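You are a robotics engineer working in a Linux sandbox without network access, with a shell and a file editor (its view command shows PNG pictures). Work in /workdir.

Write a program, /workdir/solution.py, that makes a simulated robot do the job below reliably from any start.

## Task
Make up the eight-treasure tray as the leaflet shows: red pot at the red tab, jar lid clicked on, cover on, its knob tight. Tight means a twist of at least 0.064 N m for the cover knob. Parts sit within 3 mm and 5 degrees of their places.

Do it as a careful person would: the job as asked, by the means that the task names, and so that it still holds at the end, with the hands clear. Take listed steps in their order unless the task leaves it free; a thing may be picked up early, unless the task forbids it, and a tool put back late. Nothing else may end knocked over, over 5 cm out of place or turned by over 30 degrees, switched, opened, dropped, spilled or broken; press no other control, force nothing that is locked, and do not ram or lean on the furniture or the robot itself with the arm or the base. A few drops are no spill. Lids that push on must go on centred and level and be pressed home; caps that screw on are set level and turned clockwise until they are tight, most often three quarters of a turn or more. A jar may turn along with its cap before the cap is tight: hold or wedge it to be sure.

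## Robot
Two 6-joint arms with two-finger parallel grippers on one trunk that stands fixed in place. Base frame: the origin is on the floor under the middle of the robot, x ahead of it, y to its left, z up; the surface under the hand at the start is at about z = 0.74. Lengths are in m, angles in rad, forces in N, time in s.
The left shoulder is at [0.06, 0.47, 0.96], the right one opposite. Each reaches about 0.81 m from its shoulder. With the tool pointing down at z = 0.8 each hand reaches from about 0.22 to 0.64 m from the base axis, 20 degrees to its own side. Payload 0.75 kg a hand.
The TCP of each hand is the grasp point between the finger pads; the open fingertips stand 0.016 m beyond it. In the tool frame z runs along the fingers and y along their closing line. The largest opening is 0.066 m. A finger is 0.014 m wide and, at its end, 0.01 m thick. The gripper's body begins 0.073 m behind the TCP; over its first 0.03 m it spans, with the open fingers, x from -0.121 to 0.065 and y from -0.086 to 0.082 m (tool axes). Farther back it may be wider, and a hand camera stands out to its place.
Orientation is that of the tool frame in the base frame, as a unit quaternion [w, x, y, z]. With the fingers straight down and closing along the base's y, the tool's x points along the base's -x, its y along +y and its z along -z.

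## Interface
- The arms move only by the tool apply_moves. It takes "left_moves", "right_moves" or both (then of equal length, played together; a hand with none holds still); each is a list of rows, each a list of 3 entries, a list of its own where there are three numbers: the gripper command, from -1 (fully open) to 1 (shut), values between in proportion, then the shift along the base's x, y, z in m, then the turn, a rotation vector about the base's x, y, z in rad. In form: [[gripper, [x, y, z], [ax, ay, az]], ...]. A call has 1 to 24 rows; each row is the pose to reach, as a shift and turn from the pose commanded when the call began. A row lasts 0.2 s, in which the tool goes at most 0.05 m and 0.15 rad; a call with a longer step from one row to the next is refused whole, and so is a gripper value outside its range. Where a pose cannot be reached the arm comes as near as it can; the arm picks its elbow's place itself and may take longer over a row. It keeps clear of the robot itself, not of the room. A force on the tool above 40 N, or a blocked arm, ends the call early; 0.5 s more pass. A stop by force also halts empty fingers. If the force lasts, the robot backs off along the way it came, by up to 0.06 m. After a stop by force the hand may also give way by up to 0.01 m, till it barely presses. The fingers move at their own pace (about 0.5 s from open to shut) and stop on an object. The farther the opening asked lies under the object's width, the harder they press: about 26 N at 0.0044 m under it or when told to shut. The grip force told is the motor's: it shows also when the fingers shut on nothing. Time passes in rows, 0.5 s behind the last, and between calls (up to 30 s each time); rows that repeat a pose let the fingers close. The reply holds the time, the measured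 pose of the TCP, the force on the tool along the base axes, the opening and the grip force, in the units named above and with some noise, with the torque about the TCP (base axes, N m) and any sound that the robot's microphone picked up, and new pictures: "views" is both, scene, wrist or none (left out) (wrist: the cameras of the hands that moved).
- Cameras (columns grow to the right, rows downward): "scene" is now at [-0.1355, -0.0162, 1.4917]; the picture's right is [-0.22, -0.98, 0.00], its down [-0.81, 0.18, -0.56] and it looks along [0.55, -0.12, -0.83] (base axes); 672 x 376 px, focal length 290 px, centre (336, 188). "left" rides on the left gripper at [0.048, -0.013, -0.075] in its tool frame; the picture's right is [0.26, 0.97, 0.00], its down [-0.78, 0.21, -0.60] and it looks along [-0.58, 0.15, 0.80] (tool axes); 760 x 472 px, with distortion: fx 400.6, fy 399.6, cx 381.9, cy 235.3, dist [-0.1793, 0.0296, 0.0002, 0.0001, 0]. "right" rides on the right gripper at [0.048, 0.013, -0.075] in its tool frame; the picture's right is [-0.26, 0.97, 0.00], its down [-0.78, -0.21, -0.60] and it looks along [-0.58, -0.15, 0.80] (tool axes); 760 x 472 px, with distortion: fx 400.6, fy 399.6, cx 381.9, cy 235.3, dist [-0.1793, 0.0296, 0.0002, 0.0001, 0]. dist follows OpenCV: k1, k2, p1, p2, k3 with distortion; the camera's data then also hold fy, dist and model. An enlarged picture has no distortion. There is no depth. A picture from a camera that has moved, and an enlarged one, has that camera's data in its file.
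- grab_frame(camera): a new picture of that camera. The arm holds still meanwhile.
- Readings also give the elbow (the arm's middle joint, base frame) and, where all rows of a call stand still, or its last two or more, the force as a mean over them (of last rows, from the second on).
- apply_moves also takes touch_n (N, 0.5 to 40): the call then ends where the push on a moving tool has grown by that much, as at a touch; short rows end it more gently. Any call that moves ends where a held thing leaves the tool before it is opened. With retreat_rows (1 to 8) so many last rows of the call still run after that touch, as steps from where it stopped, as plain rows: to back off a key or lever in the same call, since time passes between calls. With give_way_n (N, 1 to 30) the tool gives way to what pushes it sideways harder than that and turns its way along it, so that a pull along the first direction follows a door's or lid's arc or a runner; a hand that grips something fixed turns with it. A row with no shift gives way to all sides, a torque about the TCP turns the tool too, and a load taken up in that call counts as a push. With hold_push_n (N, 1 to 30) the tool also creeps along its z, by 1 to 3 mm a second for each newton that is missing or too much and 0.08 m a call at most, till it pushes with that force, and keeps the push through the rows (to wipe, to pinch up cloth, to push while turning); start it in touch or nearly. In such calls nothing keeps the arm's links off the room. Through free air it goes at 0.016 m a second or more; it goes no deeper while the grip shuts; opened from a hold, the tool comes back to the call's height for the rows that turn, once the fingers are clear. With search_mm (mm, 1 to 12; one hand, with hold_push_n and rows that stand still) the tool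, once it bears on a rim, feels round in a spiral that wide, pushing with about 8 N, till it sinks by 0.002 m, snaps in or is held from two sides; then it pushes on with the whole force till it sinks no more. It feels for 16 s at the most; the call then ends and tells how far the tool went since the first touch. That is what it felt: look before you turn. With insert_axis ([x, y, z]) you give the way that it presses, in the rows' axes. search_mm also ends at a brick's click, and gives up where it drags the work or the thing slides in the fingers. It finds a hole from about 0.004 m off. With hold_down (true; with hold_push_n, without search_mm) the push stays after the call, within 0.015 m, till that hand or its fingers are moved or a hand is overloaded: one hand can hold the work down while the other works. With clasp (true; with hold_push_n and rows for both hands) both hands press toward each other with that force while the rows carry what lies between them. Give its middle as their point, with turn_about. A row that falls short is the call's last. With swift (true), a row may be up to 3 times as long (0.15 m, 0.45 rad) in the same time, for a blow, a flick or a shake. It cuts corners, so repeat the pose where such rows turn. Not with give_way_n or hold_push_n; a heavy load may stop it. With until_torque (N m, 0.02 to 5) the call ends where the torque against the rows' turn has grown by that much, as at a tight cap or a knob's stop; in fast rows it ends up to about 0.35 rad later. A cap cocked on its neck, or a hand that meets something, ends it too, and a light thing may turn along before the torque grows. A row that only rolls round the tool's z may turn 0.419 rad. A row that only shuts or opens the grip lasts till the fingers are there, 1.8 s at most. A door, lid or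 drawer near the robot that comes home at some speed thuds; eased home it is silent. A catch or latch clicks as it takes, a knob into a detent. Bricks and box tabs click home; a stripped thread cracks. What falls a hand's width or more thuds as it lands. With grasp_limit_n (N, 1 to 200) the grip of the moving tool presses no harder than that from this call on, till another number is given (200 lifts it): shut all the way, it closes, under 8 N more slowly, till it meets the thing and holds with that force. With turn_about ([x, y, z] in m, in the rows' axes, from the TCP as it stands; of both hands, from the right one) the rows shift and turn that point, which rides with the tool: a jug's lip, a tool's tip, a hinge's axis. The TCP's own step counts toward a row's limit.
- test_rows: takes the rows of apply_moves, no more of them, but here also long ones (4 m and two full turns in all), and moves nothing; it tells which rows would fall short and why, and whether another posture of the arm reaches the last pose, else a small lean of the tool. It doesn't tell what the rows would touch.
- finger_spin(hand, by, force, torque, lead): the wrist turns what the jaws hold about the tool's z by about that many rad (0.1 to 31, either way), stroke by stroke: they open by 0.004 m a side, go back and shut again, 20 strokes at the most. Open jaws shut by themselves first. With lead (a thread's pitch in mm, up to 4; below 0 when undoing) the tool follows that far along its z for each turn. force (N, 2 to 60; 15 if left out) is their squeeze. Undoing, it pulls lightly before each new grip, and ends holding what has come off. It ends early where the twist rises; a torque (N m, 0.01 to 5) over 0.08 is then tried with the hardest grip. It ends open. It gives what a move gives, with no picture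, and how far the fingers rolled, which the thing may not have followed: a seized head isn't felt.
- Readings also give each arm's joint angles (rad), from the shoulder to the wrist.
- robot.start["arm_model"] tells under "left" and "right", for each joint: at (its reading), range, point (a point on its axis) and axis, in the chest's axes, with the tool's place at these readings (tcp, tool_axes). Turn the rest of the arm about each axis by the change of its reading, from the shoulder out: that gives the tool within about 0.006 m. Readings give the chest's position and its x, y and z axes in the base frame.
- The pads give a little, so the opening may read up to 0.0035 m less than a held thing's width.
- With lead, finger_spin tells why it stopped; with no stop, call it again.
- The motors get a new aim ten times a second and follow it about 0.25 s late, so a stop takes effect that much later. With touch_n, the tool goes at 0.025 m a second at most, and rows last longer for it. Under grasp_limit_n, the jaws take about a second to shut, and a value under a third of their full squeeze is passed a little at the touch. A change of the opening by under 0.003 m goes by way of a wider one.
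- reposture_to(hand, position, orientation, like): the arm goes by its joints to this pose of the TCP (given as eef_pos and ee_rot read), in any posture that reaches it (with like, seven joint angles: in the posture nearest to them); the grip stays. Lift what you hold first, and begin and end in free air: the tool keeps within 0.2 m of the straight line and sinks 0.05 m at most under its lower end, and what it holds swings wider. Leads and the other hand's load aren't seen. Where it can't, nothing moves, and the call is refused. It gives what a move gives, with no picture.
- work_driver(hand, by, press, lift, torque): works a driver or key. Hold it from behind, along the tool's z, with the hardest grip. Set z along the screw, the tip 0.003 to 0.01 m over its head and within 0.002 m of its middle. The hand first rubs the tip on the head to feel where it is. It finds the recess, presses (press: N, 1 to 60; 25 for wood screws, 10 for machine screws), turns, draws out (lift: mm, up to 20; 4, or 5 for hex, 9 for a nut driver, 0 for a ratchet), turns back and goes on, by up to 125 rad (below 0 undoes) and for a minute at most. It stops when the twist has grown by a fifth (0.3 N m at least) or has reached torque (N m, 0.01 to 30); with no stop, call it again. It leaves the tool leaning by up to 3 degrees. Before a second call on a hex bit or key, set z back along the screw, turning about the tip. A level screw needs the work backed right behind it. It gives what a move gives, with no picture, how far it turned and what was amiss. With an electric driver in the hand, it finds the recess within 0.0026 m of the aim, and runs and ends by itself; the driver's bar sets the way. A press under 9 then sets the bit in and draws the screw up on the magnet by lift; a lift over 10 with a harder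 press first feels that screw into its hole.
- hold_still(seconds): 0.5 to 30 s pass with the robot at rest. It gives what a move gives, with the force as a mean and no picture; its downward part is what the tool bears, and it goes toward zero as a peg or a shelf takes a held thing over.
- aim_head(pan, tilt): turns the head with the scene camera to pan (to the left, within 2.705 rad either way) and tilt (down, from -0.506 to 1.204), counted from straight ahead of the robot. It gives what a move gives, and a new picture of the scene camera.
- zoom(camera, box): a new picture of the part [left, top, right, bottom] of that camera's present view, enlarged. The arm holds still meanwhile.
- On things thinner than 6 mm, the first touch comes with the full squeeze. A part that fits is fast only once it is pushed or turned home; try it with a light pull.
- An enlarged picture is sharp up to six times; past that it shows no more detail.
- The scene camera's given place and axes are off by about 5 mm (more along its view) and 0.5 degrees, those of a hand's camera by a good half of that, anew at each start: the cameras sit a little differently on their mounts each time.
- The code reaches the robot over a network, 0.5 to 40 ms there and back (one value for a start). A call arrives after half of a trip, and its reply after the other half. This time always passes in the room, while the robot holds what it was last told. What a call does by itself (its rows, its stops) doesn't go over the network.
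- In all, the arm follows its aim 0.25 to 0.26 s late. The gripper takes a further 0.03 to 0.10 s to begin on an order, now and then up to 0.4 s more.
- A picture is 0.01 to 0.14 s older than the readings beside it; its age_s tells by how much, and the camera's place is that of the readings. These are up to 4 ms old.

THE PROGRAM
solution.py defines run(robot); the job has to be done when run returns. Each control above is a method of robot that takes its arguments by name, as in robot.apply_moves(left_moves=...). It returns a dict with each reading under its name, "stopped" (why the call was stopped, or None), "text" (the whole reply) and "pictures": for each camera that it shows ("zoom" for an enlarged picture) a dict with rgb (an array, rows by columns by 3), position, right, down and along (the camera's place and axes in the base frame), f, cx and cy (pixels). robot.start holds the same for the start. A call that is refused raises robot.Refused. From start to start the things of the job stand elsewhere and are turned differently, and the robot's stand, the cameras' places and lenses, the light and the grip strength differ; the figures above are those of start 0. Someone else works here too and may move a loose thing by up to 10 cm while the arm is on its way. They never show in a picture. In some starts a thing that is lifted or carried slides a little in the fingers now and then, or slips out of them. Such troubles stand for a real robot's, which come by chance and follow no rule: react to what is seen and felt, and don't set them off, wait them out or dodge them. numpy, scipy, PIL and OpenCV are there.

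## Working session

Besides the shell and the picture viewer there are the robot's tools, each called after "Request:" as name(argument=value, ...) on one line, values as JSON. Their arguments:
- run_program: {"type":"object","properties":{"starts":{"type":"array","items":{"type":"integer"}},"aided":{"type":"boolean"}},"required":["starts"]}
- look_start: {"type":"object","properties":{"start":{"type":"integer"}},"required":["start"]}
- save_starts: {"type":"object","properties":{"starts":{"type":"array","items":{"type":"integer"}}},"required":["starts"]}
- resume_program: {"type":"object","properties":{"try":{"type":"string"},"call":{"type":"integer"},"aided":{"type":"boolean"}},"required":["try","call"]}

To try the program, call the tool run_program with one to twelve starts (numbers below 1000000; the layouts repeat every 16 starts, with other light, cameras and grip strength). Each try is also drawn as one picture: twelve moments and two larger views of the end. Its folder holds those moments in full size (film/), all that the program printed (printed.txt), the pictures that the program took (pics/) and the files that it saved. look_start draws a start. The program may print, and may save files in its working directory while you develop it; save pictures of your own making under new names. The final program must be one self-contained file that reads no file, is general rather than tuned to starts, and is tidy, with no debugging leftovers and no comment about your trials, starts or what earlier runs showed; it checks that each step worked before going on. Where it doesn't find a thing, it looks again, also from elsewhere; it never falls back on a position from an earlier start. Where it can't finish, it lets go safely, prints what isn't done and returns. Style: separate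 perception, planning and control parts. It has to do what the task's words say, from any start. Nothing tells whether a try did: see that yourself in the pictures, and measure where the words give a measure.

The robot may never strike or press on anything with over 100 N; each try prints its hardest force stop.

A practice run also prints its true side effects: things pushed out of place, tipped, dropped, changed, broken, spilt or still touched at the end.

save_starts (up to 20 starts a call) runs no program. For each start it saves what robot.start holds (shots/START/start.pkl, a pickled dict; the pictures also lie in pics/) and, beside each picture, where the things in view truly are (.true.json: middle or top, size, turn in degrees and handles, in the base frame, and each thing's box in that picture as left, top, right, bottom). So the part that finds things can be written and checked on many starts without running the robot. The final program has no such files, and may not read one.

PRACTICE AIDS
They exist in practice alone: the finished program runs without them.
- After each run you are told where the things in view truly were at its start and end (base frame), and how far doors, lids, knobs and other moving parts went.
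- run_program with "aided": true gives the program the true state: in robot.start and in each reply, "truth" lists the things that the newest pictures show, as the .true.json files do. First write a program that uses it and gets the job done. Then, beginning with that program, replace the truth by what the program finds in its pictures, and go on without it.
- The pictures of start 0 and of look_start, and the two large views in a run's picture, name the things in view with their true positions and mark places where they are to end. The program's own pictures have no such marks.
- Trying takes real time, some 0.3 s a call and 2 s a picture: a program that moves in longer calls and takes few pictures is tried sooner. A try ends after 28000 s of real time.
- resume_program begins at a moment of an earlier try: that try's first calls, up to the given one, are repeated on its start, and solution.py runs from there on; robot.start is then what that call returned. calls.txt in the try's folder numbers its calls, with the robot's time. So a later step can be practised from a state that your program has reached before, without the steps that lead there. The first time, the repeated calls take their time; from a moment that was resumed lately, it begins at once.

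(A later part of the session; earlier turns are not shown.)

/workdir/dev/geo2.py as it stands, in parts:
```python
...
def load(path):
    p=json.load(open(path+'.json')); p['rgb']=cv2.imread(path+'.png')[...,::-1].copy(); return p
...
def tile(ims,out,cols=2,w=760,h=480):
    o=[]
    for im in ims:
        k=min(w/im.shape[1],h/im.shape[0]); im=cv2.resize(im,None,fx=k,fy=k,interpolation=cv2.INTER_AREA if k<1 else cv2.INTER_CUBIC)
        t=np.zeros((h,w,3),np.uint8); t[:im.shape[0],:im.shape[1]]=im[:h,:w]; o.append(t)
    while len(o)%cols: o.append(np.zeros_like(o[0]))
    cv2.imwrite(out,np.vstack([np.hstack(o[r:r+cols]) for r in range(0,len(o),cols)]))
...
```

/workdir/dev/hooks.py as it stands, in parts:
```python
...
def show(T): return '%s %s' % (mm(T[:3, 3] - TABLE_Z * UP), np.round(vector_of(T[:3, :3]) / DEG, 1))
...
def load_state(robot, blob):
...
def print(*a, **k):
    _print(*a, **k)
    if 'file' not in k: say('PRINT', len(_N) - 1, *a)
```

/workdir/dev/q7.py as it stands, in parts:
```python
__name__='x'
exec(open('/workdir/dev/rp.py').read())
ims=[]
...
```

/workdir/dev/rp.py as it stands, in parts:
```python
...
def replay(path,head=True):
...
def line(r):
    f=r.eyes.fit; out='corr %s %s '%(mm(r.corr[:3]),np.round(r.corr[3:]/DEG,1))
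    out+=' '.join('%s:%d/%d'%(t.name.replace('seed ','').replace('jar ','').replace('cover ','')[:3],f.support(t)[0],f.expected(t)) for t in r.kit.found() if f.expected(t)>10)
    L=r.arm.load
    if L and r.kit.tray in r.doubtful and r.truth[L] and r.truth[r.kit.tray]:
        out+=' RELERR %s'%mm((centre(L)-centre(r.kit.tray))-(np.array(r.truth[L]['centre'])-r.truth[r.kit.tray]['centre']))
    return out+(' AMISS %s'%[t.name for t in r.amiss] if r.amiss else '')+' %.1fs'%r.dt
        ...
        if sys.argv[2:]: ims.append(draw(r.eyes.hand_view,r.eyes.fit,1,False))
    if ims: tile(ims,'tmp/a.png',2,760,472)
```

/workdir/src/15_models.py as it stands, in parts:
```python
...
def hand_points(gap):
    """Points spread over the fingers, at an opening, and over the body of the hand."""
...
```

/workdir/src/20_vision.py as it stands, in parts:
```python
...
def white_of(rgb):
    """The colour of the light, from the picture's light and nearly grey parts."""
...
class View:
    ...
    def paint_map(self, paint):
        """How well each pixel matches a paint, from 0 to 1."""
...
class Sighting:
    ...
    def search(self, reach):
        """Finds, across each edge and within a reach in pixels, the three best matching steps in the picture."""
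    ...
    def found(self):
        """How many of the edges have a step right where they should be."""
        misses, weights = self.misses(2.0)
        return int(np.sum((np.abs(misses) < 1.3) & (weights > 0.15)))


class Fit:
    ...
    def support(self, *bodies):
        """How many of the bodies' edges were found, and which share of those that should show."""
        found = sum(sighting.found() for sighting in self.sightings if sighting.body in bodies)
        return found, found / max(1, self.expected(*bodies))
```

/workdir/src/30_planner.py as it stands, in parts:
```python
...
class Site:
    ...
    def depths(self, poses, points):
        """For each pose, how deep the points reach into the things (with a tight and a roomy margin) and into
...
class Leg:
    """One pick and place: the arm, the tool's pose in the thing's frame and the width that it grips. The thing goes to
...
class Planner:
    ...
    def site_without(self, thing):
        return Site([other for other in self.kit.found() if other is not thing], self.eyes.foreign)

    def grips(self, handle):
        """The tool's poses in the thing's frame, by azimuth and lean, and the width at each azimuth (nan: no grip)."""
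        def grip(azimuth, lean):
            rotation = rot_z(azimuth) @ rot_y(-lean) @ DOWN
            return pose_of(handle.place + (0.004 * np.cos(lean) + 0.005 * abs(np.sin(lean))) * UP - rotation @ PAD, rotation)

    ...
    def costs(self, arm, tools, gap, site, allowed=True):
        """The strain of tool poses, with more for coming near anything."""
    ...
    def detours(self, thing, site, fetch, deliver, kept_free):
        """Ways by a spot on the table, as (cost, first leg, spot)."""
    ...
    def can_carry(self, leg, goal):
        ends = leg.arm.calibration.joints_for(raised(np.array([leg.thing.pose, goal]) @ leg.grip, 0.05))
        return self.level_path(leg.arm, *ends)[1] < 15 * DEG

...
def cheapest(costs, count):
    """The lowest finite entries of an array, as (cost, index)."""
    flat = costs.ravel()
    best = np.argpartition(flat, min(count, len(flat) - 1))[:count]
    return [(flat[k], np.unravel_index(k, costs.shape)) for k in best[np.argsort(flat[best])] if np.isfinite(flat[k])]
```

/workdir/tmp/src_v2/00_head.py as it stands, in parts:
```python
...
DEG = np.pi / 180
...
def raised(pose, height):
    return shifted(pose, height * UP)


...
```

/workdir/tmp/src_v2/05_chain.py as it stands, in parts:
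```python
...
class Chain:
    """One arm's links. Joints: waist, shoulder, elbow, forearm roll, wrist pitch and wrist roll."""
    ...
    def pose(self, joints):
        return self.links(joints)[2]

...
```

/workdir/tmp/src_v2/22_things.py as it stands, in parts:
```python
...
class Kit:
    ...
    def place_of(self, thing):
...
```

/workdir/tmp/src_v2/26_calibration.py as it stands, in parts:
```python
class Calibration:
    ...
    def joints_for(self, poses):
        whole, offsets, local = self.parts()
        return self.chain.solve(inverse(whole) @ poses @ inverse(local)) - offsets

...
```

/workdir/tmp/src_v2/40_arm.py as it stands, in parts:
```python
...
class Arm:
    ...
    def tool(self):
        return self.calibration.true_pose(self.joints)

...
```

```bash
cd /workdir && export OMP_NUM_THREADS=1 OPENBLAS_NUM_THREADS=1; cat > dev/w1.py <<'E'
exec(open('/workdir/dev/geo2.py').read())
for d in sys.argv[1:]:
    W={'left':[],'right':[]}
    for path in sorted(glob.glob(f'{d}/look*.pkl')):
        st=pickle.load(open(path,'rb')); rgb=cv2.imdecode(st['picture']['rgb'],1)
        W[st['side']].append((int(path[-7:-4]),*white_of(rgb)))
    for s,w in W.items():
        w=np.array(w); 
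        if not len(w): continue
        lev=w[:,1:].mean(axis=1); c=w[:,1:]/lev[:,None]; med=np.median(c,axis=0); dev=np.abs(c-med).max(axis=1)
        print(d[5:],s,len(w),'first',w[0,1:],c[0].round(3),'median',med.round(3),'level',np.percentile(lev,[0,10,50,90,100]).round(),'off:',[(int(n),round(x,2),round(l)) for n,x,l in zip(w[:,0],dev,lev) if x>0.03][:8],(dev>0.03).sum())
E
python3 dev/w1.py runs/021_* runs/020_start{97,98,99,101,102,103,104,106}; cat dev/geo2.py
```

```text
021_start17 left 23 first [164. 166. 158.] [1.01 1.02 0.97] median [1.   1.02 0.97] level [150. 153. 171. 187. 195.] off: [(32, np.float64(0.04), 164), (33, np.float64(0.04), 171), (34, np.float64(0.04), 158)] 3
021_start17 right 70 first [223. 224. 215.] [1.01 1.01 0.97] median [1.01 1.02 0.98] level [170. 197. 209. 225. 233.] off: [(57, np.float64(0.05), 227), (60, np.float64(0.05), 215), (61, np.float64(0.05), 211), (62, np.float64(0.05), 216), (69, np.float64(0.08), 170), (73, np.float64(0.04), 220), (75, np.float64(0.04), 214), (88, np.float64(0.03), 208)] 11
021_start20 left 148 first [174. 170. 163.] [1.03 1.01 0.96] median [1.04 1.01 0.95] level [126. 158. 179. 193. 211.] off: [(6, np.float64(0.05), 187), (7, np.float64(0.05), 198), (54, np.float64(0.05), 193), (55, np.float64(0.05), 178), (56, np.float64(0.05), 186), (60, np.float64(0.04), 177), (67, np.float64(0.04), 160), (68, np.float64(0.03), 168)] 11
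021_start20 right 39 first [192. 195. 192.] [0.99 1.01 0.99] median [1.   1.01 0.99] level [163. 174. 190. 207. 213.] off: [(135, np.float64(0.04), 198), (136, np.float64(0.04), 184), (138, np.float64(0.03), 205)] 3
021_start27 left 12 first [164. 161. 150.] [1.04 1.02 0.95] median [1.04 1.02 0.95] level [131. 133. 147. 159. 173.] off: [(32, np.float64(0.04), 159), (33, np.float64(0.03), 152), (73, np.float64(0.03), 131), (77, np.float64(0.03), 173)] 4
021_start27 right 92 first [159. 160. 152.] [1.01 1.02 0.97] median [1.01 1.02 0.97] level [121. 134. 152. 169. 189.] off: [(51, np.float64(0.03), 153), (53, np.float64(0.03), 166)] 2
021_start31 left 12 first [176. 178. 170.] [1.01 1.02 0.97] median [0.99 1.03 0.97] level [153. 157. 164. 175. 175.] off: [] 0
021_start31 right 113 first [215. 214. 202.] [1.02 1.02 0.96] median [1.02 1.02 0.95] level [155. 177. 194. 210. 221.] off: [(71, np.float64(0.04), 191), (76, np.float64(0.03), 196)] 2
020_start97 left 11 first [180. 177. 164.] [1.04 1.02 0.94] median [1.04 1.02 0.94] level [146. 147. 165. 171. 174.] off: [(32, np.float64(0.05), 159), (33, np.float64(0.04), 165), (34, np.float64(0.04), 171)] 3
020_start97 right 63 first [176. 166. 150.] [1.07 1.01 0.92] median [1.08 1.01 0.91] level [129. 137. 155. 176. 187.] off: [(51, np.float64(0.03), 186), (57, np.float64(0.04), 155), (58, np.float64(0.04), 178), (59, np.float64(0.04), 174), (60, np.float64(0.04), 170)] 5
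020_start98 left 17 first [195. 184. 162.] [1.08 1.02 0.9 ] median [1.1  1.02 0.89] level [166. 173. 183. 195. 197.] off: [] 0
020_start98 right 55 first [194. 185. 167.] [1.07 1.02 0.92] median [1.07 1.01 0.92] level [137. 148. 171. 193. 203.] off: [] 0
020_start99 left 11 first [191. 184. 166.] [1.06 1.02 0.92] median [1.06 1.02 0.92] level [158. 162. 177. 188. 200.] off: [(40, np.float64(0.04), 166), (41, np.float64(0.05), 172)] 2
020_start99 right 61 first [207. 190. 169.] [1.1  1.01 0.9 ] median [1.1  1.01 0.89] level [151. 164. 188. 199. 208.] off: [(58, np.float64(0.03), 192), (59, np.float64(0.04), 199)] 2
020_start101 left 24 first [185. 172. 157.] [1.08 1.   0.92] median [1.08 1.   0.91] level [132. 141. 172. 182. 186.] off: [(28, np.float64(0.04), 149), (29, np.float64(0.03), 139), (30, np.float64(0.03), 132)] 3
020_start101 right 61 first [207. 194. 173.] [1.08 1.01 0.9 ] median [1.08 1.01 0.91] level [154. 164. 182. 203. 211.] off: [(50, np.float64(0.04), 191), (51, np.float64(0.04), 173), (52, np.float64(0.04), 186)] 3
020_start102 left 58 first [180. 180. 170.] [1.02 1.02 0.96] median [1.02 1.02 0.96] level [136. 147. 183. 199. 209.] off: [(59, np.float64(0.03), 171)] 1
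020_start102 right 30 first [181. 186. 177.] [1.   1.03 0.98] median [1.   1.02 0.97] level [154. 161. 174. 187. 188.] off: [(10, np.float64(0.03), 172)] 1
020_start103 left 49 first [198. 200. 196.] [1.   1.01 0.99] median [1.02 1.01 0.98] level [149. 177. 205. 224. 232.] off: [(4, np.float64(0.03), 158), (5, np.float64(0.03), 170), (7, np.float64(0.03), 181), (35, np.float64(0.04), 209), (36, np.float64(0.05), 205), (37, np.float64(0.04), 202), (42, np.float64(0.08), 149), (53, np.float64(0.04), 230)] 11
020_start103 right 29 first [191. 189. 184.] [1.02 1.   0.98] median [1.02 1.01 0.97] level [136. 169. 183. 191. 203.] off: [(11, np.float64(0.04), 169), (19, np.float64(0.04), 168)] 2
020_start104 left 30 first [159. 155. 143.] [1.04 1.02 0.94] median [1.04 1.02 0.94] level [132. 133. 150. 169. 196.] off: [] 0
020_start104 right 66 first [188. 176. 160.] [1.08 1.01 0.92] median [1.07 1.01 0.93] level [129. 145. 163. 180. 192.] off: [(56, np.float64(0.04), 176), (72, np.float64(0.04), 154), (73, np.float64(0.04), 169), (74, np.float64(0.04), 175)] 4
020_start106 left 50 first [140. 158. 161.] [0.92 1.03 1.05] median [0.93 1.04 1.04] level [115. 127. 148. 165. 174.] off: [(49, np.float64(0.04), 151), (50, np.float64(0.04), 158), (73, np.float64(0.03), 141), (74, np.float64(0.04), 133)] 4
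020_start106 right 25 first [158. 168. 168.] [0.96 1.02 1.02] median [0.97 1.03 1.01] level [146. 163. 175. 185. 194.] off: [(6, np.float64(0.04), 193), (7, np.float64(0.04), 177), (8, np.float64(0.04), 181), (12, np.float64(0.05), 177), (13, np.float64(0.04), 176), (14, np.float64(0.05), 194)] 6
import json,glob,pickle,sys
for f in sorted(glob.glob('/workdir/src/*.py')): exec(compile(open(f).read(),f,'exec'))
np.set_printoptions(precision=2,suppress=True,linewidth=200)
def load(path):
    p=json.load(open(path+'.json')); p['rgb']=cv2.imread(path+'.png')[...,::-1].copy(); return p
def campose(p):
    R=np.array([p['right'],p['down'],p['along']]).T
    return pose_of(p['position'],Rotation.from_matrix(R).as_matrix())
def draw(view,fit,scale=2,crop=True):
    im=np.clip(view.image*170,0,255).astype(np.uint8)[...,::-1]
    im=cv2.resize(im,None,fx=scale,fy=scale,interpolation=cv2.INTER_CUBIC)
    allp=[]
    for s in fit.sightings:
        if s.view is not view: continue
        px,_=s.in_picture(); allp.append(px)
        ok=np.ones(len(px),bool)
        if s.offsets is not None:
            m,w=s.misses(2.0); ok=(abs(m)<1.3)&(w>0.15)
        for u,o in zip(px,ok):
            cv2.circle(im,tuple(np.round(((u+0.5)*scale-0.5)*16).astype(int)),20,(0,255,0) if o else (255,0,255),-1,cv2.LINE_AA,4)
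    if crop and allp:
        a=np.vstack(allp)*scale; lo=np.maximum(a.min(0)-25,0).astype(int); hi=(a.max(0)+25).astype(int)
        im=im[lo[1]:hi[1],lo[0]:hi[0]]
    return im
def tile(ims,out,cols=2,w=760,h=480):
    o=[]
    for im in ims:
        k=min(w/im.shape[1],h/im.shape[0]); im=cv2.resize(im,None,fx=k,fy=k,interpolation=cv2.INTER_AREA if k<1 else cv2.INTER_CUBIC)
        t=np.zeros((h,w,3),np.uint8); t[:im.shape[0],:im.shape[1]]=im[:h,:w]; o.append(t)
    while len(o)%cols: o.append(np.zeros_like(o[0]))
    cv2.imwrite(out,np.vstack([np.hstack(o[r:r+cols]) for r in range(0,len(o),cols)]))
from scipy.spatial import cKDTree
def shapefit(fit,make,P,names,bodies,sig=0.002,outer=3):
    """joint GN on shape params + poses of a Fit"""
    P=dict(P); P0=dict(P)
    for it in range(outer):
        for b,a in bodies: b.shape=make(P,*a)
        fit.refine((4,3))
        ns=len(names); size=6*len(fit.free)+ns
        prior=np.r_[np.concatenate([1/np.square(b.doubt) for b in fit.free]),np.full(ns,1/sig**2)]
        N=np.diag(prior); g=-prior*np.r_[fit.twists.ravel(),[P[n]-P0[n] for n in names]]
        alt={}
        for n in names:
            Q=dict(P); Q[n]+=1e-4
            alt[n]={id(b):make(Q,*a) for b,a in bodies}
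        for s in fit.sightings:
            m,w=s.misses(1.5); pts,gr=s.gradients(); J=np.zeros((len(m),size))
            for body,sign in ((s.body,1),(s.view.camera,-1)):
                if body in fit.free:
                    k=fit.free.index(body); J[:,6*k:6*k+6]=sign*np.hstack([gr,np.cross(pts-fit.pivots[k]-fit.twists[k,:3],gr)])
            if id(s.body) in alt[names[0]]:
                eye=carry(inverse(s.body.pose),s.view.eye)
                for j,n in enumerate(names):
                    sh=alt[n][id(s.body)]
                    E=np.concatenate([p.outline(eye) for p in sh.solids+sh.borders if p.paint])
                    key=lambda e:np.hstack([e[:,0],0.004*e[:,2]])
                    dd,i=cKDTree(key(E)).query(key(s.edges))
                    d=E[i,0]-s.edges[:,0]; d-=E[i,1]*np.einsum('nj,nj->n',d,E[i,1])[:,None]
                    d[np.linalg.norm(d,axis=1)>4e-4]=0
                    J[:,size-ns+j]=np.einsum('nj,nj->n',d@s.body.pose[:3,:3].T,gr)/1e-4
            W=J.T*w/1.5**2; N+=W@J; g+=W@m
        C=np.linalg.inv(N); x=C@g
        for j,n in enumerate(names): P[n]+=x[size-ns+j]
        fit.twists+=x[:size-ns].reshape(-1,6)
        for k,b in enumerate(fit.free): b.pose=twisted(fit.origins[k],fit.twists[k],fit.pivots[k])
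    print('  '.join('%s=%.2f(%.2f)'%(n,P[n]*1e3,np.sqrt(C[size-ns+j,size-ns+j])*1e3) for j,n in enumerate(names)))
    for b,a in bodies: b.shape=make(P,*a)
    fit.refine((3,))
    return P
def loadlook(path,after=True):
    st=pickle.load(open(path,'rb')); p=dict(st['picture']); p['rgb']=cv2.imdecode(p['rgb'],1)
    kit=Kit()
    for t,P,pl in zip(kit.things,st['after' if after else 'poses'],st['placed']): t.pose=P; t.placed=pl
    v=View(p,Body(st['camera'],doubt=free_doubt(.003,.02)))
    v.blind=v.silhouette(st['camera']@inverse(st['mount']),finger_shape(round(st['gap'],3)).solids,7)
    return st,kit,v
def crop(v,pts,margin=12,gain=200):
    u=v.project(pts); lo=np.maximum(u.min(0)-margin,0).astype(int); hi=(u.max(0)+margin).astype(int)
    return np.clip(v.image[lo[1]:hi[1],lo[0]:hi[0],::-1]*gain,0,255).astype(np.uint8)
```

```bash
cd /workdir && export OMP_NUM_THREADS=1 OPENBLAS_NUM_THREADS=1; cat > dev/w2.py <<'E'
__name__='x'
exec(open('/workdir/dev/rp.py').read())
own=white_of
for d in sys.argv[1:]:
    W={'left':[],'right':[]}; tot=np.zeros(3); bad=[]
    for path in sorted(glob.glob(f'{d}/look*.pkl'))[:100]:
        st=pickle.load(open(path,'rb')); rgb=cv2.imdecode(st['picture']['rgb'],1)
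        w=own(rgb); W[st['side']].append(w); med=np.median(W[st['side']],axis=0)
        if np.abs(w/w.mean()-med/med.mean()).max()<0.025 and abs(w.mean()/med.mean()-1)<0.12: continue
        res=[]
        for white in (w,med,med*w.mean()/med.mean()):
            white_of=lambda rgb:white
            r=replay(path,head=False); res.append(r.eyes.fit.support(*r.kit.found())[0])
        tot+=res
        if max(res)>1.15*min(res): bad.append((path[-7:-4],res))
    print(d,tot,bad,flush=True)
E
(python3 dev/w2.py runs/021_start17 runs/021_start27 runs/020_start106 &  python3 dev/w2.py runs/020_start103 runs/021_start20; wait)
```

```text
runs/020_start103 [5407. 5424. 5436.] []
runs/021_start17 [9624. 9715. 9711.] [('057', [189, 242, 241])]
runs/021_start20 [7937. 7984. 7960.] []
runs/021_start27 [11751. 11764. 11776.] []
runs/020_start106 [12225. 12197. 12229.] []
```

```bash
cd /workdir && export OMP_NUM_THREADS=1 OPENBLAS_NUM_THREADS=1; cat > tmp/t.py <<'E'
__name__='x'
exec(open('/workdir/dev/rp.py').read())
own=white_of
ims=[]
for n in (69,70):
  path='runs/021_start17/look%03d.pkl'%n
  st=pickle.load(open(path,'rb')); rgb=cv2.imdecode(st['picture']['rgb'],1); print(own(rgb), rgb[60,100], rgb[40,455], rgb[5,350],rgb[120,315])
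  for white in (own(rgb),np.array([211,213,204.])):
    white_of=lambda rgb:white
    r=replay(path,head=False); print(line(r)); v=r.eyes.hand_view; print(v.hsv[40,455],v.hsv[5,350],v.hsv[120,315])
    ims.append(cv2.cvtColor((v.paint_map('pink')*255).astype(np.uint8),cv2.COLOR_GRAY2BGR)//2+rgb[...,::-1]//2)
tile(ims,'tmp/a.png',2,760,472)
E
python3 tmp/t.py
```

```text
[181. 176. 153.] [255 255 255] [136 133 129] [207 124 145] [255 230 255]
corr [0. 0. 0.] [-0.  0.  0.]  AMISS ['pink pot'] 0.3s
[235.92   0.11   0.84] [326.78   0.38   1.15] [257.23   0.22   1.67]
corr [0. 0. 0.] [-0.  0.  0.]  AMISS ['pink pot'] 0.3s
[338.88   0.03   0.64] [340.86   0.4    0.99] [285.25   0.14   1.25]
[211. 212. 204.] [216 217 208] [108 106 102] [164  98 113] [255 183 214]
corr [ 0.4  0.4 -0.1] [ 0.1 -0.1 -0. ] pin:122/126 0.1s
[4.62 0.02 0.51] [342.34   0.4    0.78] [328.92   0.29   1.21]
corr [ 0.4  0.4 -0.1] [ 0.1 -0.1 -0. ] pin:122/126 0.1s
[354.04   0.03   0.51] [342.04   0.41   0.78] [328.59   0.3    1.21]
```

View /workdir/tmp/a.png

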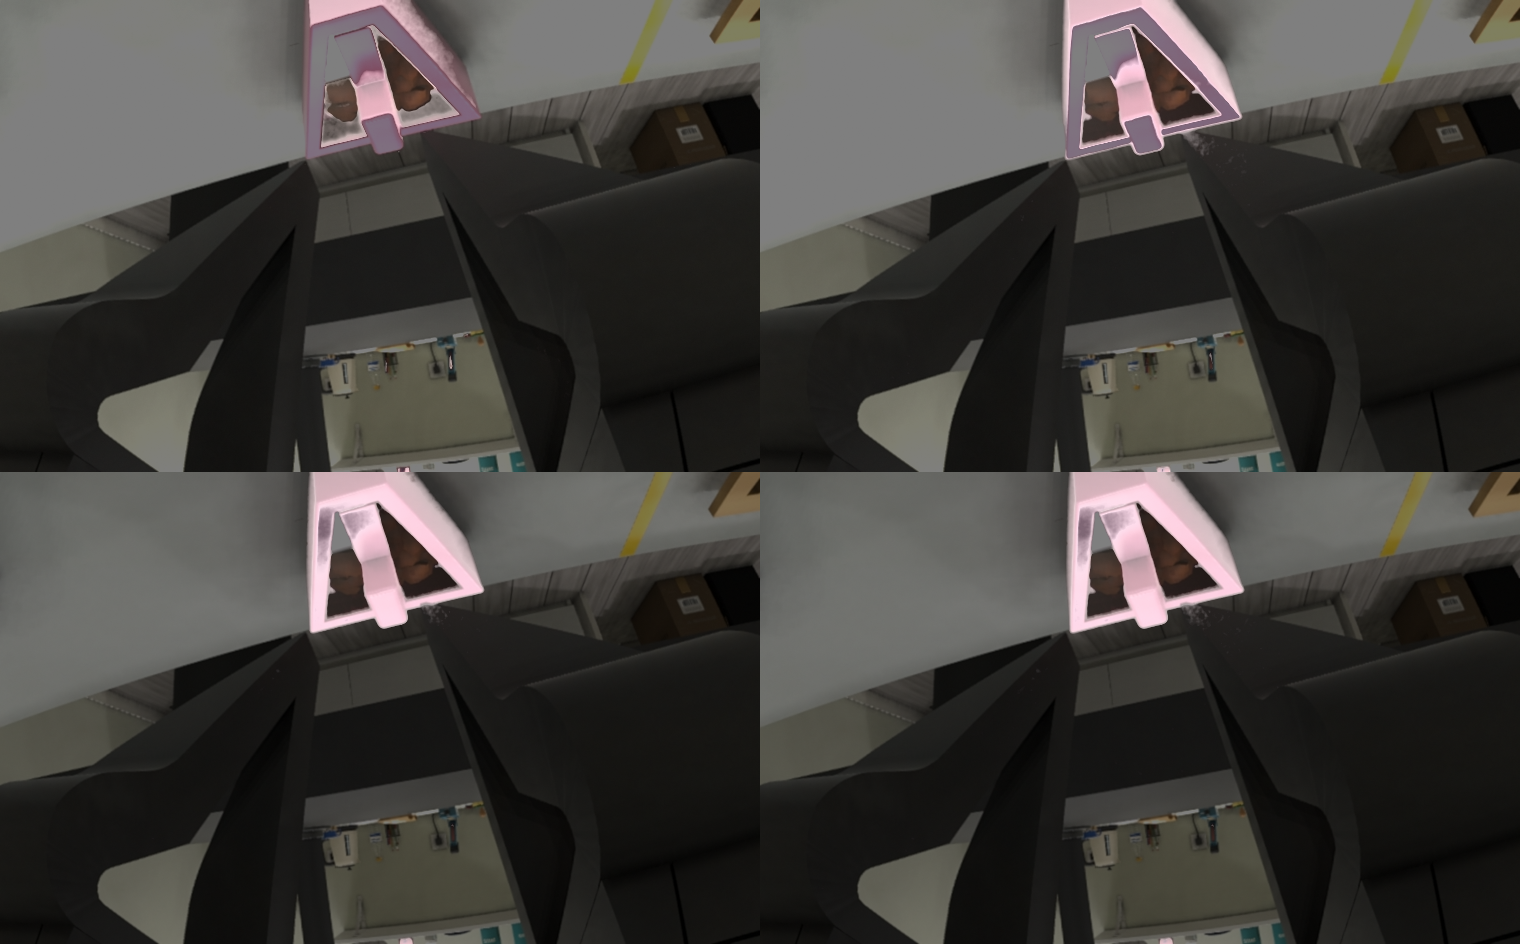

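```bash
cd /workdir && export OMP_NUM_THREADS=1 OPENBLAS_NUM_THREADS=1; cat > tmp/t.py <<'E'
exec(open('/workdir/dev/geo2.py').read())
n=0
for d in sorted(glob.glob('runs/02*')):
    rows=[]
    for path in sorted(glob.glob(f'{d}/look*.pkl')):
        st=pickle.load(open(path,'rb')); rgb=cv2.imdecode(st['picture']['rgb'],1)
        rows.append((int(path[-7:-4]),st['side'][0],(rgb.min(axis=2)>=250).mean(),(rgb.max(axis=2)>=254).mean(),rgb.mean())); n+=1
    for k,r in enumerate(rows):
        if r[2]>0.04: print(d,[(a,b,round(c,2),round(e,2),round(m)) for a,b,c,e,m in rows[max(0,k-1):k+2]])
print(n)
E
python3 tmp/t.py | sed 's/np.float64//g'
```

```text
runs/020_start103 [(21, 'r', (0.0), (0.0), 96), (22, 'l', (0.05), (0.07), 86), (23, 'l', (0.0), (0.02), 113)]
runs/020_start103 [(24, 'l', (0.03), (0.05), 120), (25, 'l', (0.04), (0.06), 117), (26, 'l', (0.0), (0.0), 80)]
runs/020_start103 [(37, 'l', (0.0), (0.01), 102), (38, 'l', (0.05), (0.09), 107), (39, 'l', (0.06), (0.1), 104)]
runs/020_start103 [(38, 'l', (0.05), (0.09), 107), (39, 'l', (0.06), (0.1), 104), (40, 'l', (0.03), (0.06), 111)]
runs/020_start103 [(46, 'l', (0.0), (0.01), 86), (47, 'l', (0.11), (0.18), 119), (48, 'r', (0.0), (0.0), 106)]
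runs/020_start103 [(54, 'l', (0.01), (0.04), 121), (55, 'l', (0.06), (0.12), 111), (56, 'l', (0.04), (0.1), 111)]
runs/020_start103 [(57, 'l', (0.01), (0.03), 98), (58, 'l', (0.09), (0.13), 113), (59, 'l', (0.01), (0.02), 96)]
runs/020_start103 [(62, 'l', (0.01), (0.06), 103), (63, 'l', (0.1), (0.15), 117), (64, 'l', (0.04), (0.1), 116)]
runs/020_start103 [(72, 'l', (0.0), (0.01), 111), (73, 'l', (0.05), (0.08), 117), (74, 'l', (0.02), (0.06), 111)]
runs/020_start103 [(77, 'l', (0.02), (0.02), 113), (78, 'l', (0.07), (0.07), 110)]
runs/021_start17 [(11, 'r', (0.01), (0.06), 96), (12, 'r', (0.08), (0.13), 119), (13, 'r', (0.01), (0.04), 151)]
runs/021_start17 [(41, 'r', (0.0), (0.06), 111), (42, 'r', (0.19), (0.24), 134), (43, 'l', (0.0), (0.0), 88)]
runs/021_start17 [(56, 'r', (0.02), (0.14), 118), (57, 'r', (0.25), (0.35), 156), (58, 'r', (0.1), (0.18), 147)]
runs/021_start17 [(57, 'r', (0.25), (0.35), 156), (58, 'r', (0.1), (0.18), 147), (59, 'r', (0.08), (0.14), 128)]
runs/021_start17 [(58, 'r', (0.1), (0.18), 147), (59, 'r', (0.08), (0.14), 128), (60, 'r', (0.01), (0.1), 113)]
runs/021_start17 [(65, 'r', (0.0), (0.01), 101), (66, 'r', (0.12), (0.15), 113), (67, 'r', (0.05), (0.13), 105)]
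runs/021_start17 [(66, 'r', (0.12), (0.15), 113), (67, 'r', (0.05), (0.13), 105), (68, 'r', (0.03), (0.11), 110)]
runs/021_start17 [(68, 'r', (0.03), (0.11), 110), (69, 'r', (0.15), (0.21), 131), (70, 'r', (0.0), (0.02), 107)]
runs/021_start17 [(90, 'r', (0.0), (0.0), 124), (91, 'r', (0.07), (0.12), 117), (92, 'r', (0.04), (0.07), 111)]
runs/021_start17 [(91, 'r', (0.07), (0.12), 117), (92, 'r', (0.04), (0.07), 111), (93, 'r', (0.04), (0.11), 130)]
runs/021_start17 [(92, 'r', (0.04), (0.07), 111), (93, 'r', (0.04), (0.11), 130)]
1493
```

```bash
cd /workdir && export OMP_NUM_THREADS=1 OPENBLAS_NUM_THREADS=1; cat dev/res.py dev/xr.py dev/p1.py dev/ed.py; ls runs/021_start20/state*
```

```text
import sys,base64,zlib
d,n=sys.argv[1:3]
open('/workdir/tmp/blob.py','w').write('\nRESUME_AT=%s\nBLOB=%r\n'%(n,base64.b64encode(zlib.compress(open(f'/workdir/runs/{d}/state{n}.pkl','rb').read()))))

def run(robot):
    job = load_state(robot, BLOB); job.work(); print('left', [s.words for s in job.steps_left()])
exec(open('/workdir/dev/geo2.py').read())
import time,types
NAMES={'tray':'lacquer tray','cover':'tray cover'}
def setup(s):
    st=pickle.load(open(f'shots/{s}/start.pkl','rb')); link=types.SimpleNamespace(readings=st)
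    arms=[Arm(link,h) for h in ('left','right')]; kit=Kit()
    poses,H,_=pickle.load(open(f'tmp/survey{s}.pkl','rb'))
    T={t['name']:t for t in json.load(open(f'shots/{s}/pics/000_scene.true.json'))['things']}
    E=np.median([P[:2,3]-T[n]['centre'][:2] for t,P in zip(kit.things,poses) if (n:=t.name.replace(' pot',' snack pot')) in T],axis=0)
    for t,P in zip(kit.things,poses): t.pose=shifted(P,[-E[0],-E[1],0])
    H=cv2.warpAffine(H,np.array([[1,0,-E[1]/.004],[0,1,-E[0]/.004]]),H.shape[::-1],flags=cv2.INTER_NEAREST)
    pl=Planner(kit,arms,types.SimpleNamespace(foreign=H)); pl.mark_bench()
    return kit,arms,pl
def desc(l,goal):
    return '%s%s%.0f/%.0f'%(l.arm.side[0].upper(),'' if l.spot is None else '>%.2f,%.2f:'%tuple(l.spot[:2,3]),np.arcsin(l.grip[2,0])/-DEG,l.width*1e3)
if __name__=='__main__':
  for s in map(int,sys.argv[1:]):
    kit,arms,pl=setup(s); t0=time.time(); out=[]
    shift,way=pl.tray_shift(np.zeros(3))
    print(s,'shift',shift[:2]*1e3,[t.name for t in way],'%.1fs'%(time.time()-t0))
    for t in way:
        try:
            l=pl.route(t,shifted(kit.place_of(t),shift),pl.swept(shift)); t.pose=l.spot; out.append('aside '+desc(l,None))
        except Trouble: out.append('aside FAIL')
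    kit.tray.pose=shifted(kit.tray.pose,shift)
    for t in [kit.jar,kit.lid,*kit.pots,kit.cover,kit.knob]:
        txt=t.name.split()[0 if 'pot' in t.name else -1][:3]+':'
        for k in range(4):
            try: l=pl.route(t,kit.place_of(t))
            except Trouble: txt+='FAIL'; t.pose=kit.place_of(t); break
            txt+=desc(l,None)
            t.pose=l.spot if l.spot is not None else turned(kit.place_of(t),l.turn)
            if l.spot is None: break
        t.placed=True; out.append(txt)
    print('   ',' '.join(out),'%.0fs'%(time.time()-t0),flush=True)
def edit(p,*pairs):
    p='/workdir/'+p; s=open(p).read()
    for a,b in pairs:
        assert s.count(a)>=1,(p,a)
        s=s.replace(a,b)
    open(p,'w').write(s)
def between(p,a,b,new):
    p='/workdir/'+p; s=open(p).read(); i=s.index(a); j=s.index(b,i) if b else len(s)
    open(p,'w').write(s[:i]+new+s[j:])
runs/021_start20/state112.pkl
runs/021_start20/state120.pkl
runs/021_start20/state14.pkl
runs/021_start20/state148.pkl
runs/021_start20/state191.pkl
runs/021_start20/state215.pkl
runs/021_start20/state247.pkl
runs/021_start20/state277.pkl
runs/021_start20/state303.pkl
runs/021_start20/state326.pkl
runs/021_start20/state352.pkl
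runs/021_start20/state38.pkl
runs/021_start20/state383.pkl
runs/021_start20/state406.pkl
runs/021_start20/state431.pkl
runs/021_start20/state454.pkl
runs/021_start20/state487.pkl
runs/021_start20/state512.pkl
runs/021_start20/state545.pkl
runs/021_start20/state57.pkl
runs/021_start20/state573.pkl
runs/021_start20/state599.pkl
runs/021_start20/state630.pkl
runs/021_start20/state660.pkl
runs/021_start20/state688.pkl
runs/021_start20/state717.pkl
runs/021_start20/state758.pkl
runs/021_start20/state786.pkl
runs/021_start20/state81.pkl
```

```bash
cd /workdir && export OMP_NUM_THREADS=1 OPENBLAS_NUM_THREADS=1; cat > dev/st.py <<'E'
"""load a saved state offline"""
exec(open('/workdir/dev/geo2.py').read())
import types,os,base64,zlib,re,time
_cwd=os.getcwd(); os.chdir('/workdir/tmp'); exec(open('/workdir/dev/hooks.py').read()); os.chdir(_cwd)
np.set_printoptions(precision=2,suppress=True,linewidth=200)
RESUME_AT=0
def state(d,n):
    s=int(re.search(r'start(\d+)',d).group(1))%16
    start=pickle.load(open(f'/workdir/shots/{s}/start.pkl','rb')); raw=open(f'/workdir/runs/{d}/state{n}.pkl','rb').read()
    start.update(pickle.loads(raw)['readings'])
    return load_state(types.SimpleNamespace(start=start),base64.b64encode(zlib.compress(raw)))
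def desc(l): return '%s%s lean %.0f w %.0f'%(l.arm.side[0].upper(),'' if l.spot is None else ' >%s'%show(l.spot),np.arcsin(l.grip[2,0])/-DEG,l.width*1e3)
E
cat > tmp/t.py <<'E'
exec(open('/workdir/dev/st.py').read())
for n in (383,406,431,454):
    j=state('021_start20',n); pl,kit=j.planner,j.kit; thing=kit.pots[3]; place=kit.place_of(thing)
    site,(grips,widths),gap=pl.site_without(thing),pl.grips(thing.handle),thing.handle.widest_gap
    allowed=np.isfinite(widths)[:,None]
    fetch=np.array([pl.costs(a,thing.pose@grips,gap,site,allowed) for a in pl.arms]); deliver=np.array([pl.costs(a,place@grips,gap,site,allowed) for a in pl.arms])
    print(n,show(thing.pose),'direct',[(round(c,2),tuple(map(int,i)),round(fetch[i],2),pl.can_carry(Leg(thing,pl.arms[i[0]],grips[i[1:]],0.01),place)) for c,i in cheapest(fetch+deliver,4)])
    print('   deliver',[(round(c,2),tuple(map(int,i))) for c,i in cheapest(deliver,6)])
    o=sorted(pl.detours(thing,site,fetch,deliver,None),key=lambda o:o[0]); print('   detours',[(round(c,2),desc(l)) for c,l,g in o[:3]])
E
python3 tmp/t.py | sed 's/np.float64//g'
```

```text
383 [418.5 186.8   0. ] [ 0.  -0.  -4.3] direct []
   deliver [((1.8), (0, 12, 12)), ((1.82), (0, 12, 13))]
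   detours [((5.12), 'L >[409.5 168.    0. ] [0. 0. 0.] lean -0 w 12'), ((5.13), 'L >[409.5 168.    0. ] [0. 0. 0.] lean -5 w 12'), ((5.13), 'L >[409.5 196.    0. ] [0. 0. 0.] lean -0 w 12')]
406 [409.6 167.2   0. ] [0.  0.  0.1] direct []
   deliver [((1.82), (0, 12, 13)), ((1.85), (0, 12, 12))]
   detours [((5.18), 'L >[409.5 168.    0. ] [0. 0. 0.] lean -0 w 12'), ((5.19), 'L >[409.5 168.    0. ] [0. 0. 0.] lean -5 w 12'), ((5.19), 'L >[409.5 196.    0. ] [0. 0. 0.] lean -0 w 12')]
431 [410.  166.7   0. ] [ 0.   0.  -0.1] direct []
   deliver [((1.83), (0, 12, 13)), ((1.87), (0, 12, 12))]
   detours [((5.21), 'L >[409.5 168.    0. ] [0. 0. 0.] lean -0 w 12'), ((5.21), 'L >[409.5 168.    0. ] [0. 0. 0.] lean -5 w 12'), ((5.21), 'L >[409.5 196.    0. ] [0. 0. 0.] lean -0 w 12')]
454 [408.3 168.8   0. ] [0.  0.  0.2] direct [((2.65), (0, 12, 12), (0.79), np.True_)]
   deliver [((1.82), (0, 12, 13)), ((1.86), (0, 12, 12))]
   detours [((5.19), 'L >[409.5 168.    0. ] [0. 0. 0.] lean -0 w 12'), ((5.19), 'L >[409.5 168.    0. ] [0. 0. 0.] lean -5 w 12'), ((5.2), 'L >[409.5 196.    0. ] [0. 0. 0.] lean -0 w 12')]
```

```bash
cd /workdir && export OMP_NUM_THREADS=1 OPENBLAS_NUM_THREADS=1; cat > tmp/t.py <<'E'
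exec(open('/workdir/dev/st.py').read())
for n in (406,454):
    j=state('021_start20',n); pl,kit=j.planner,j.kit; thing=kit.pots[3]; place=kit.place_of(thing)
    site,(grips,widths),gap=pl.site_without(thing),pl.grips(thing.handle),thing.handle.widest_gap
    a=pl.arms[0]; tool=thing.pose@grips[12,12]
    for h in (0,0.04): q=a.calibration.joints_for(raised(tool,h)); print(q,np.minimum(q-Chain.LOW,Chain.HIGH-q)-Chain.MARGINS)
    print(site.depths(tool[None],hand_points(round(gap,3))).ravel()*1e3)
E
python3 tmp/t.py | sed 's/np.float64//g'
```

```text
[-0.58  1.02  0.96 -0.26  1.77  2.65] [2.37 0.17 0.43 2.59 0.07 0.25]
[-0.59  0.95  0.96 -0.27  1.84  2.62] [ 2.36  0.24  0.42  2.58 -0.    0.28]
[-34.2 -25.2 -38. ]
[-0.58  1.01  0.98 -0.26  1.76  2.65] [2.37 0.18 0.45 2.59 0.08 0.25]
[-0.58  0.94  0.97 -0.27  1.83  2.63] [2.37 0.25 0.44 2.58 0.01 0.27]
[-36.67 -25.2  -38.  ]
```

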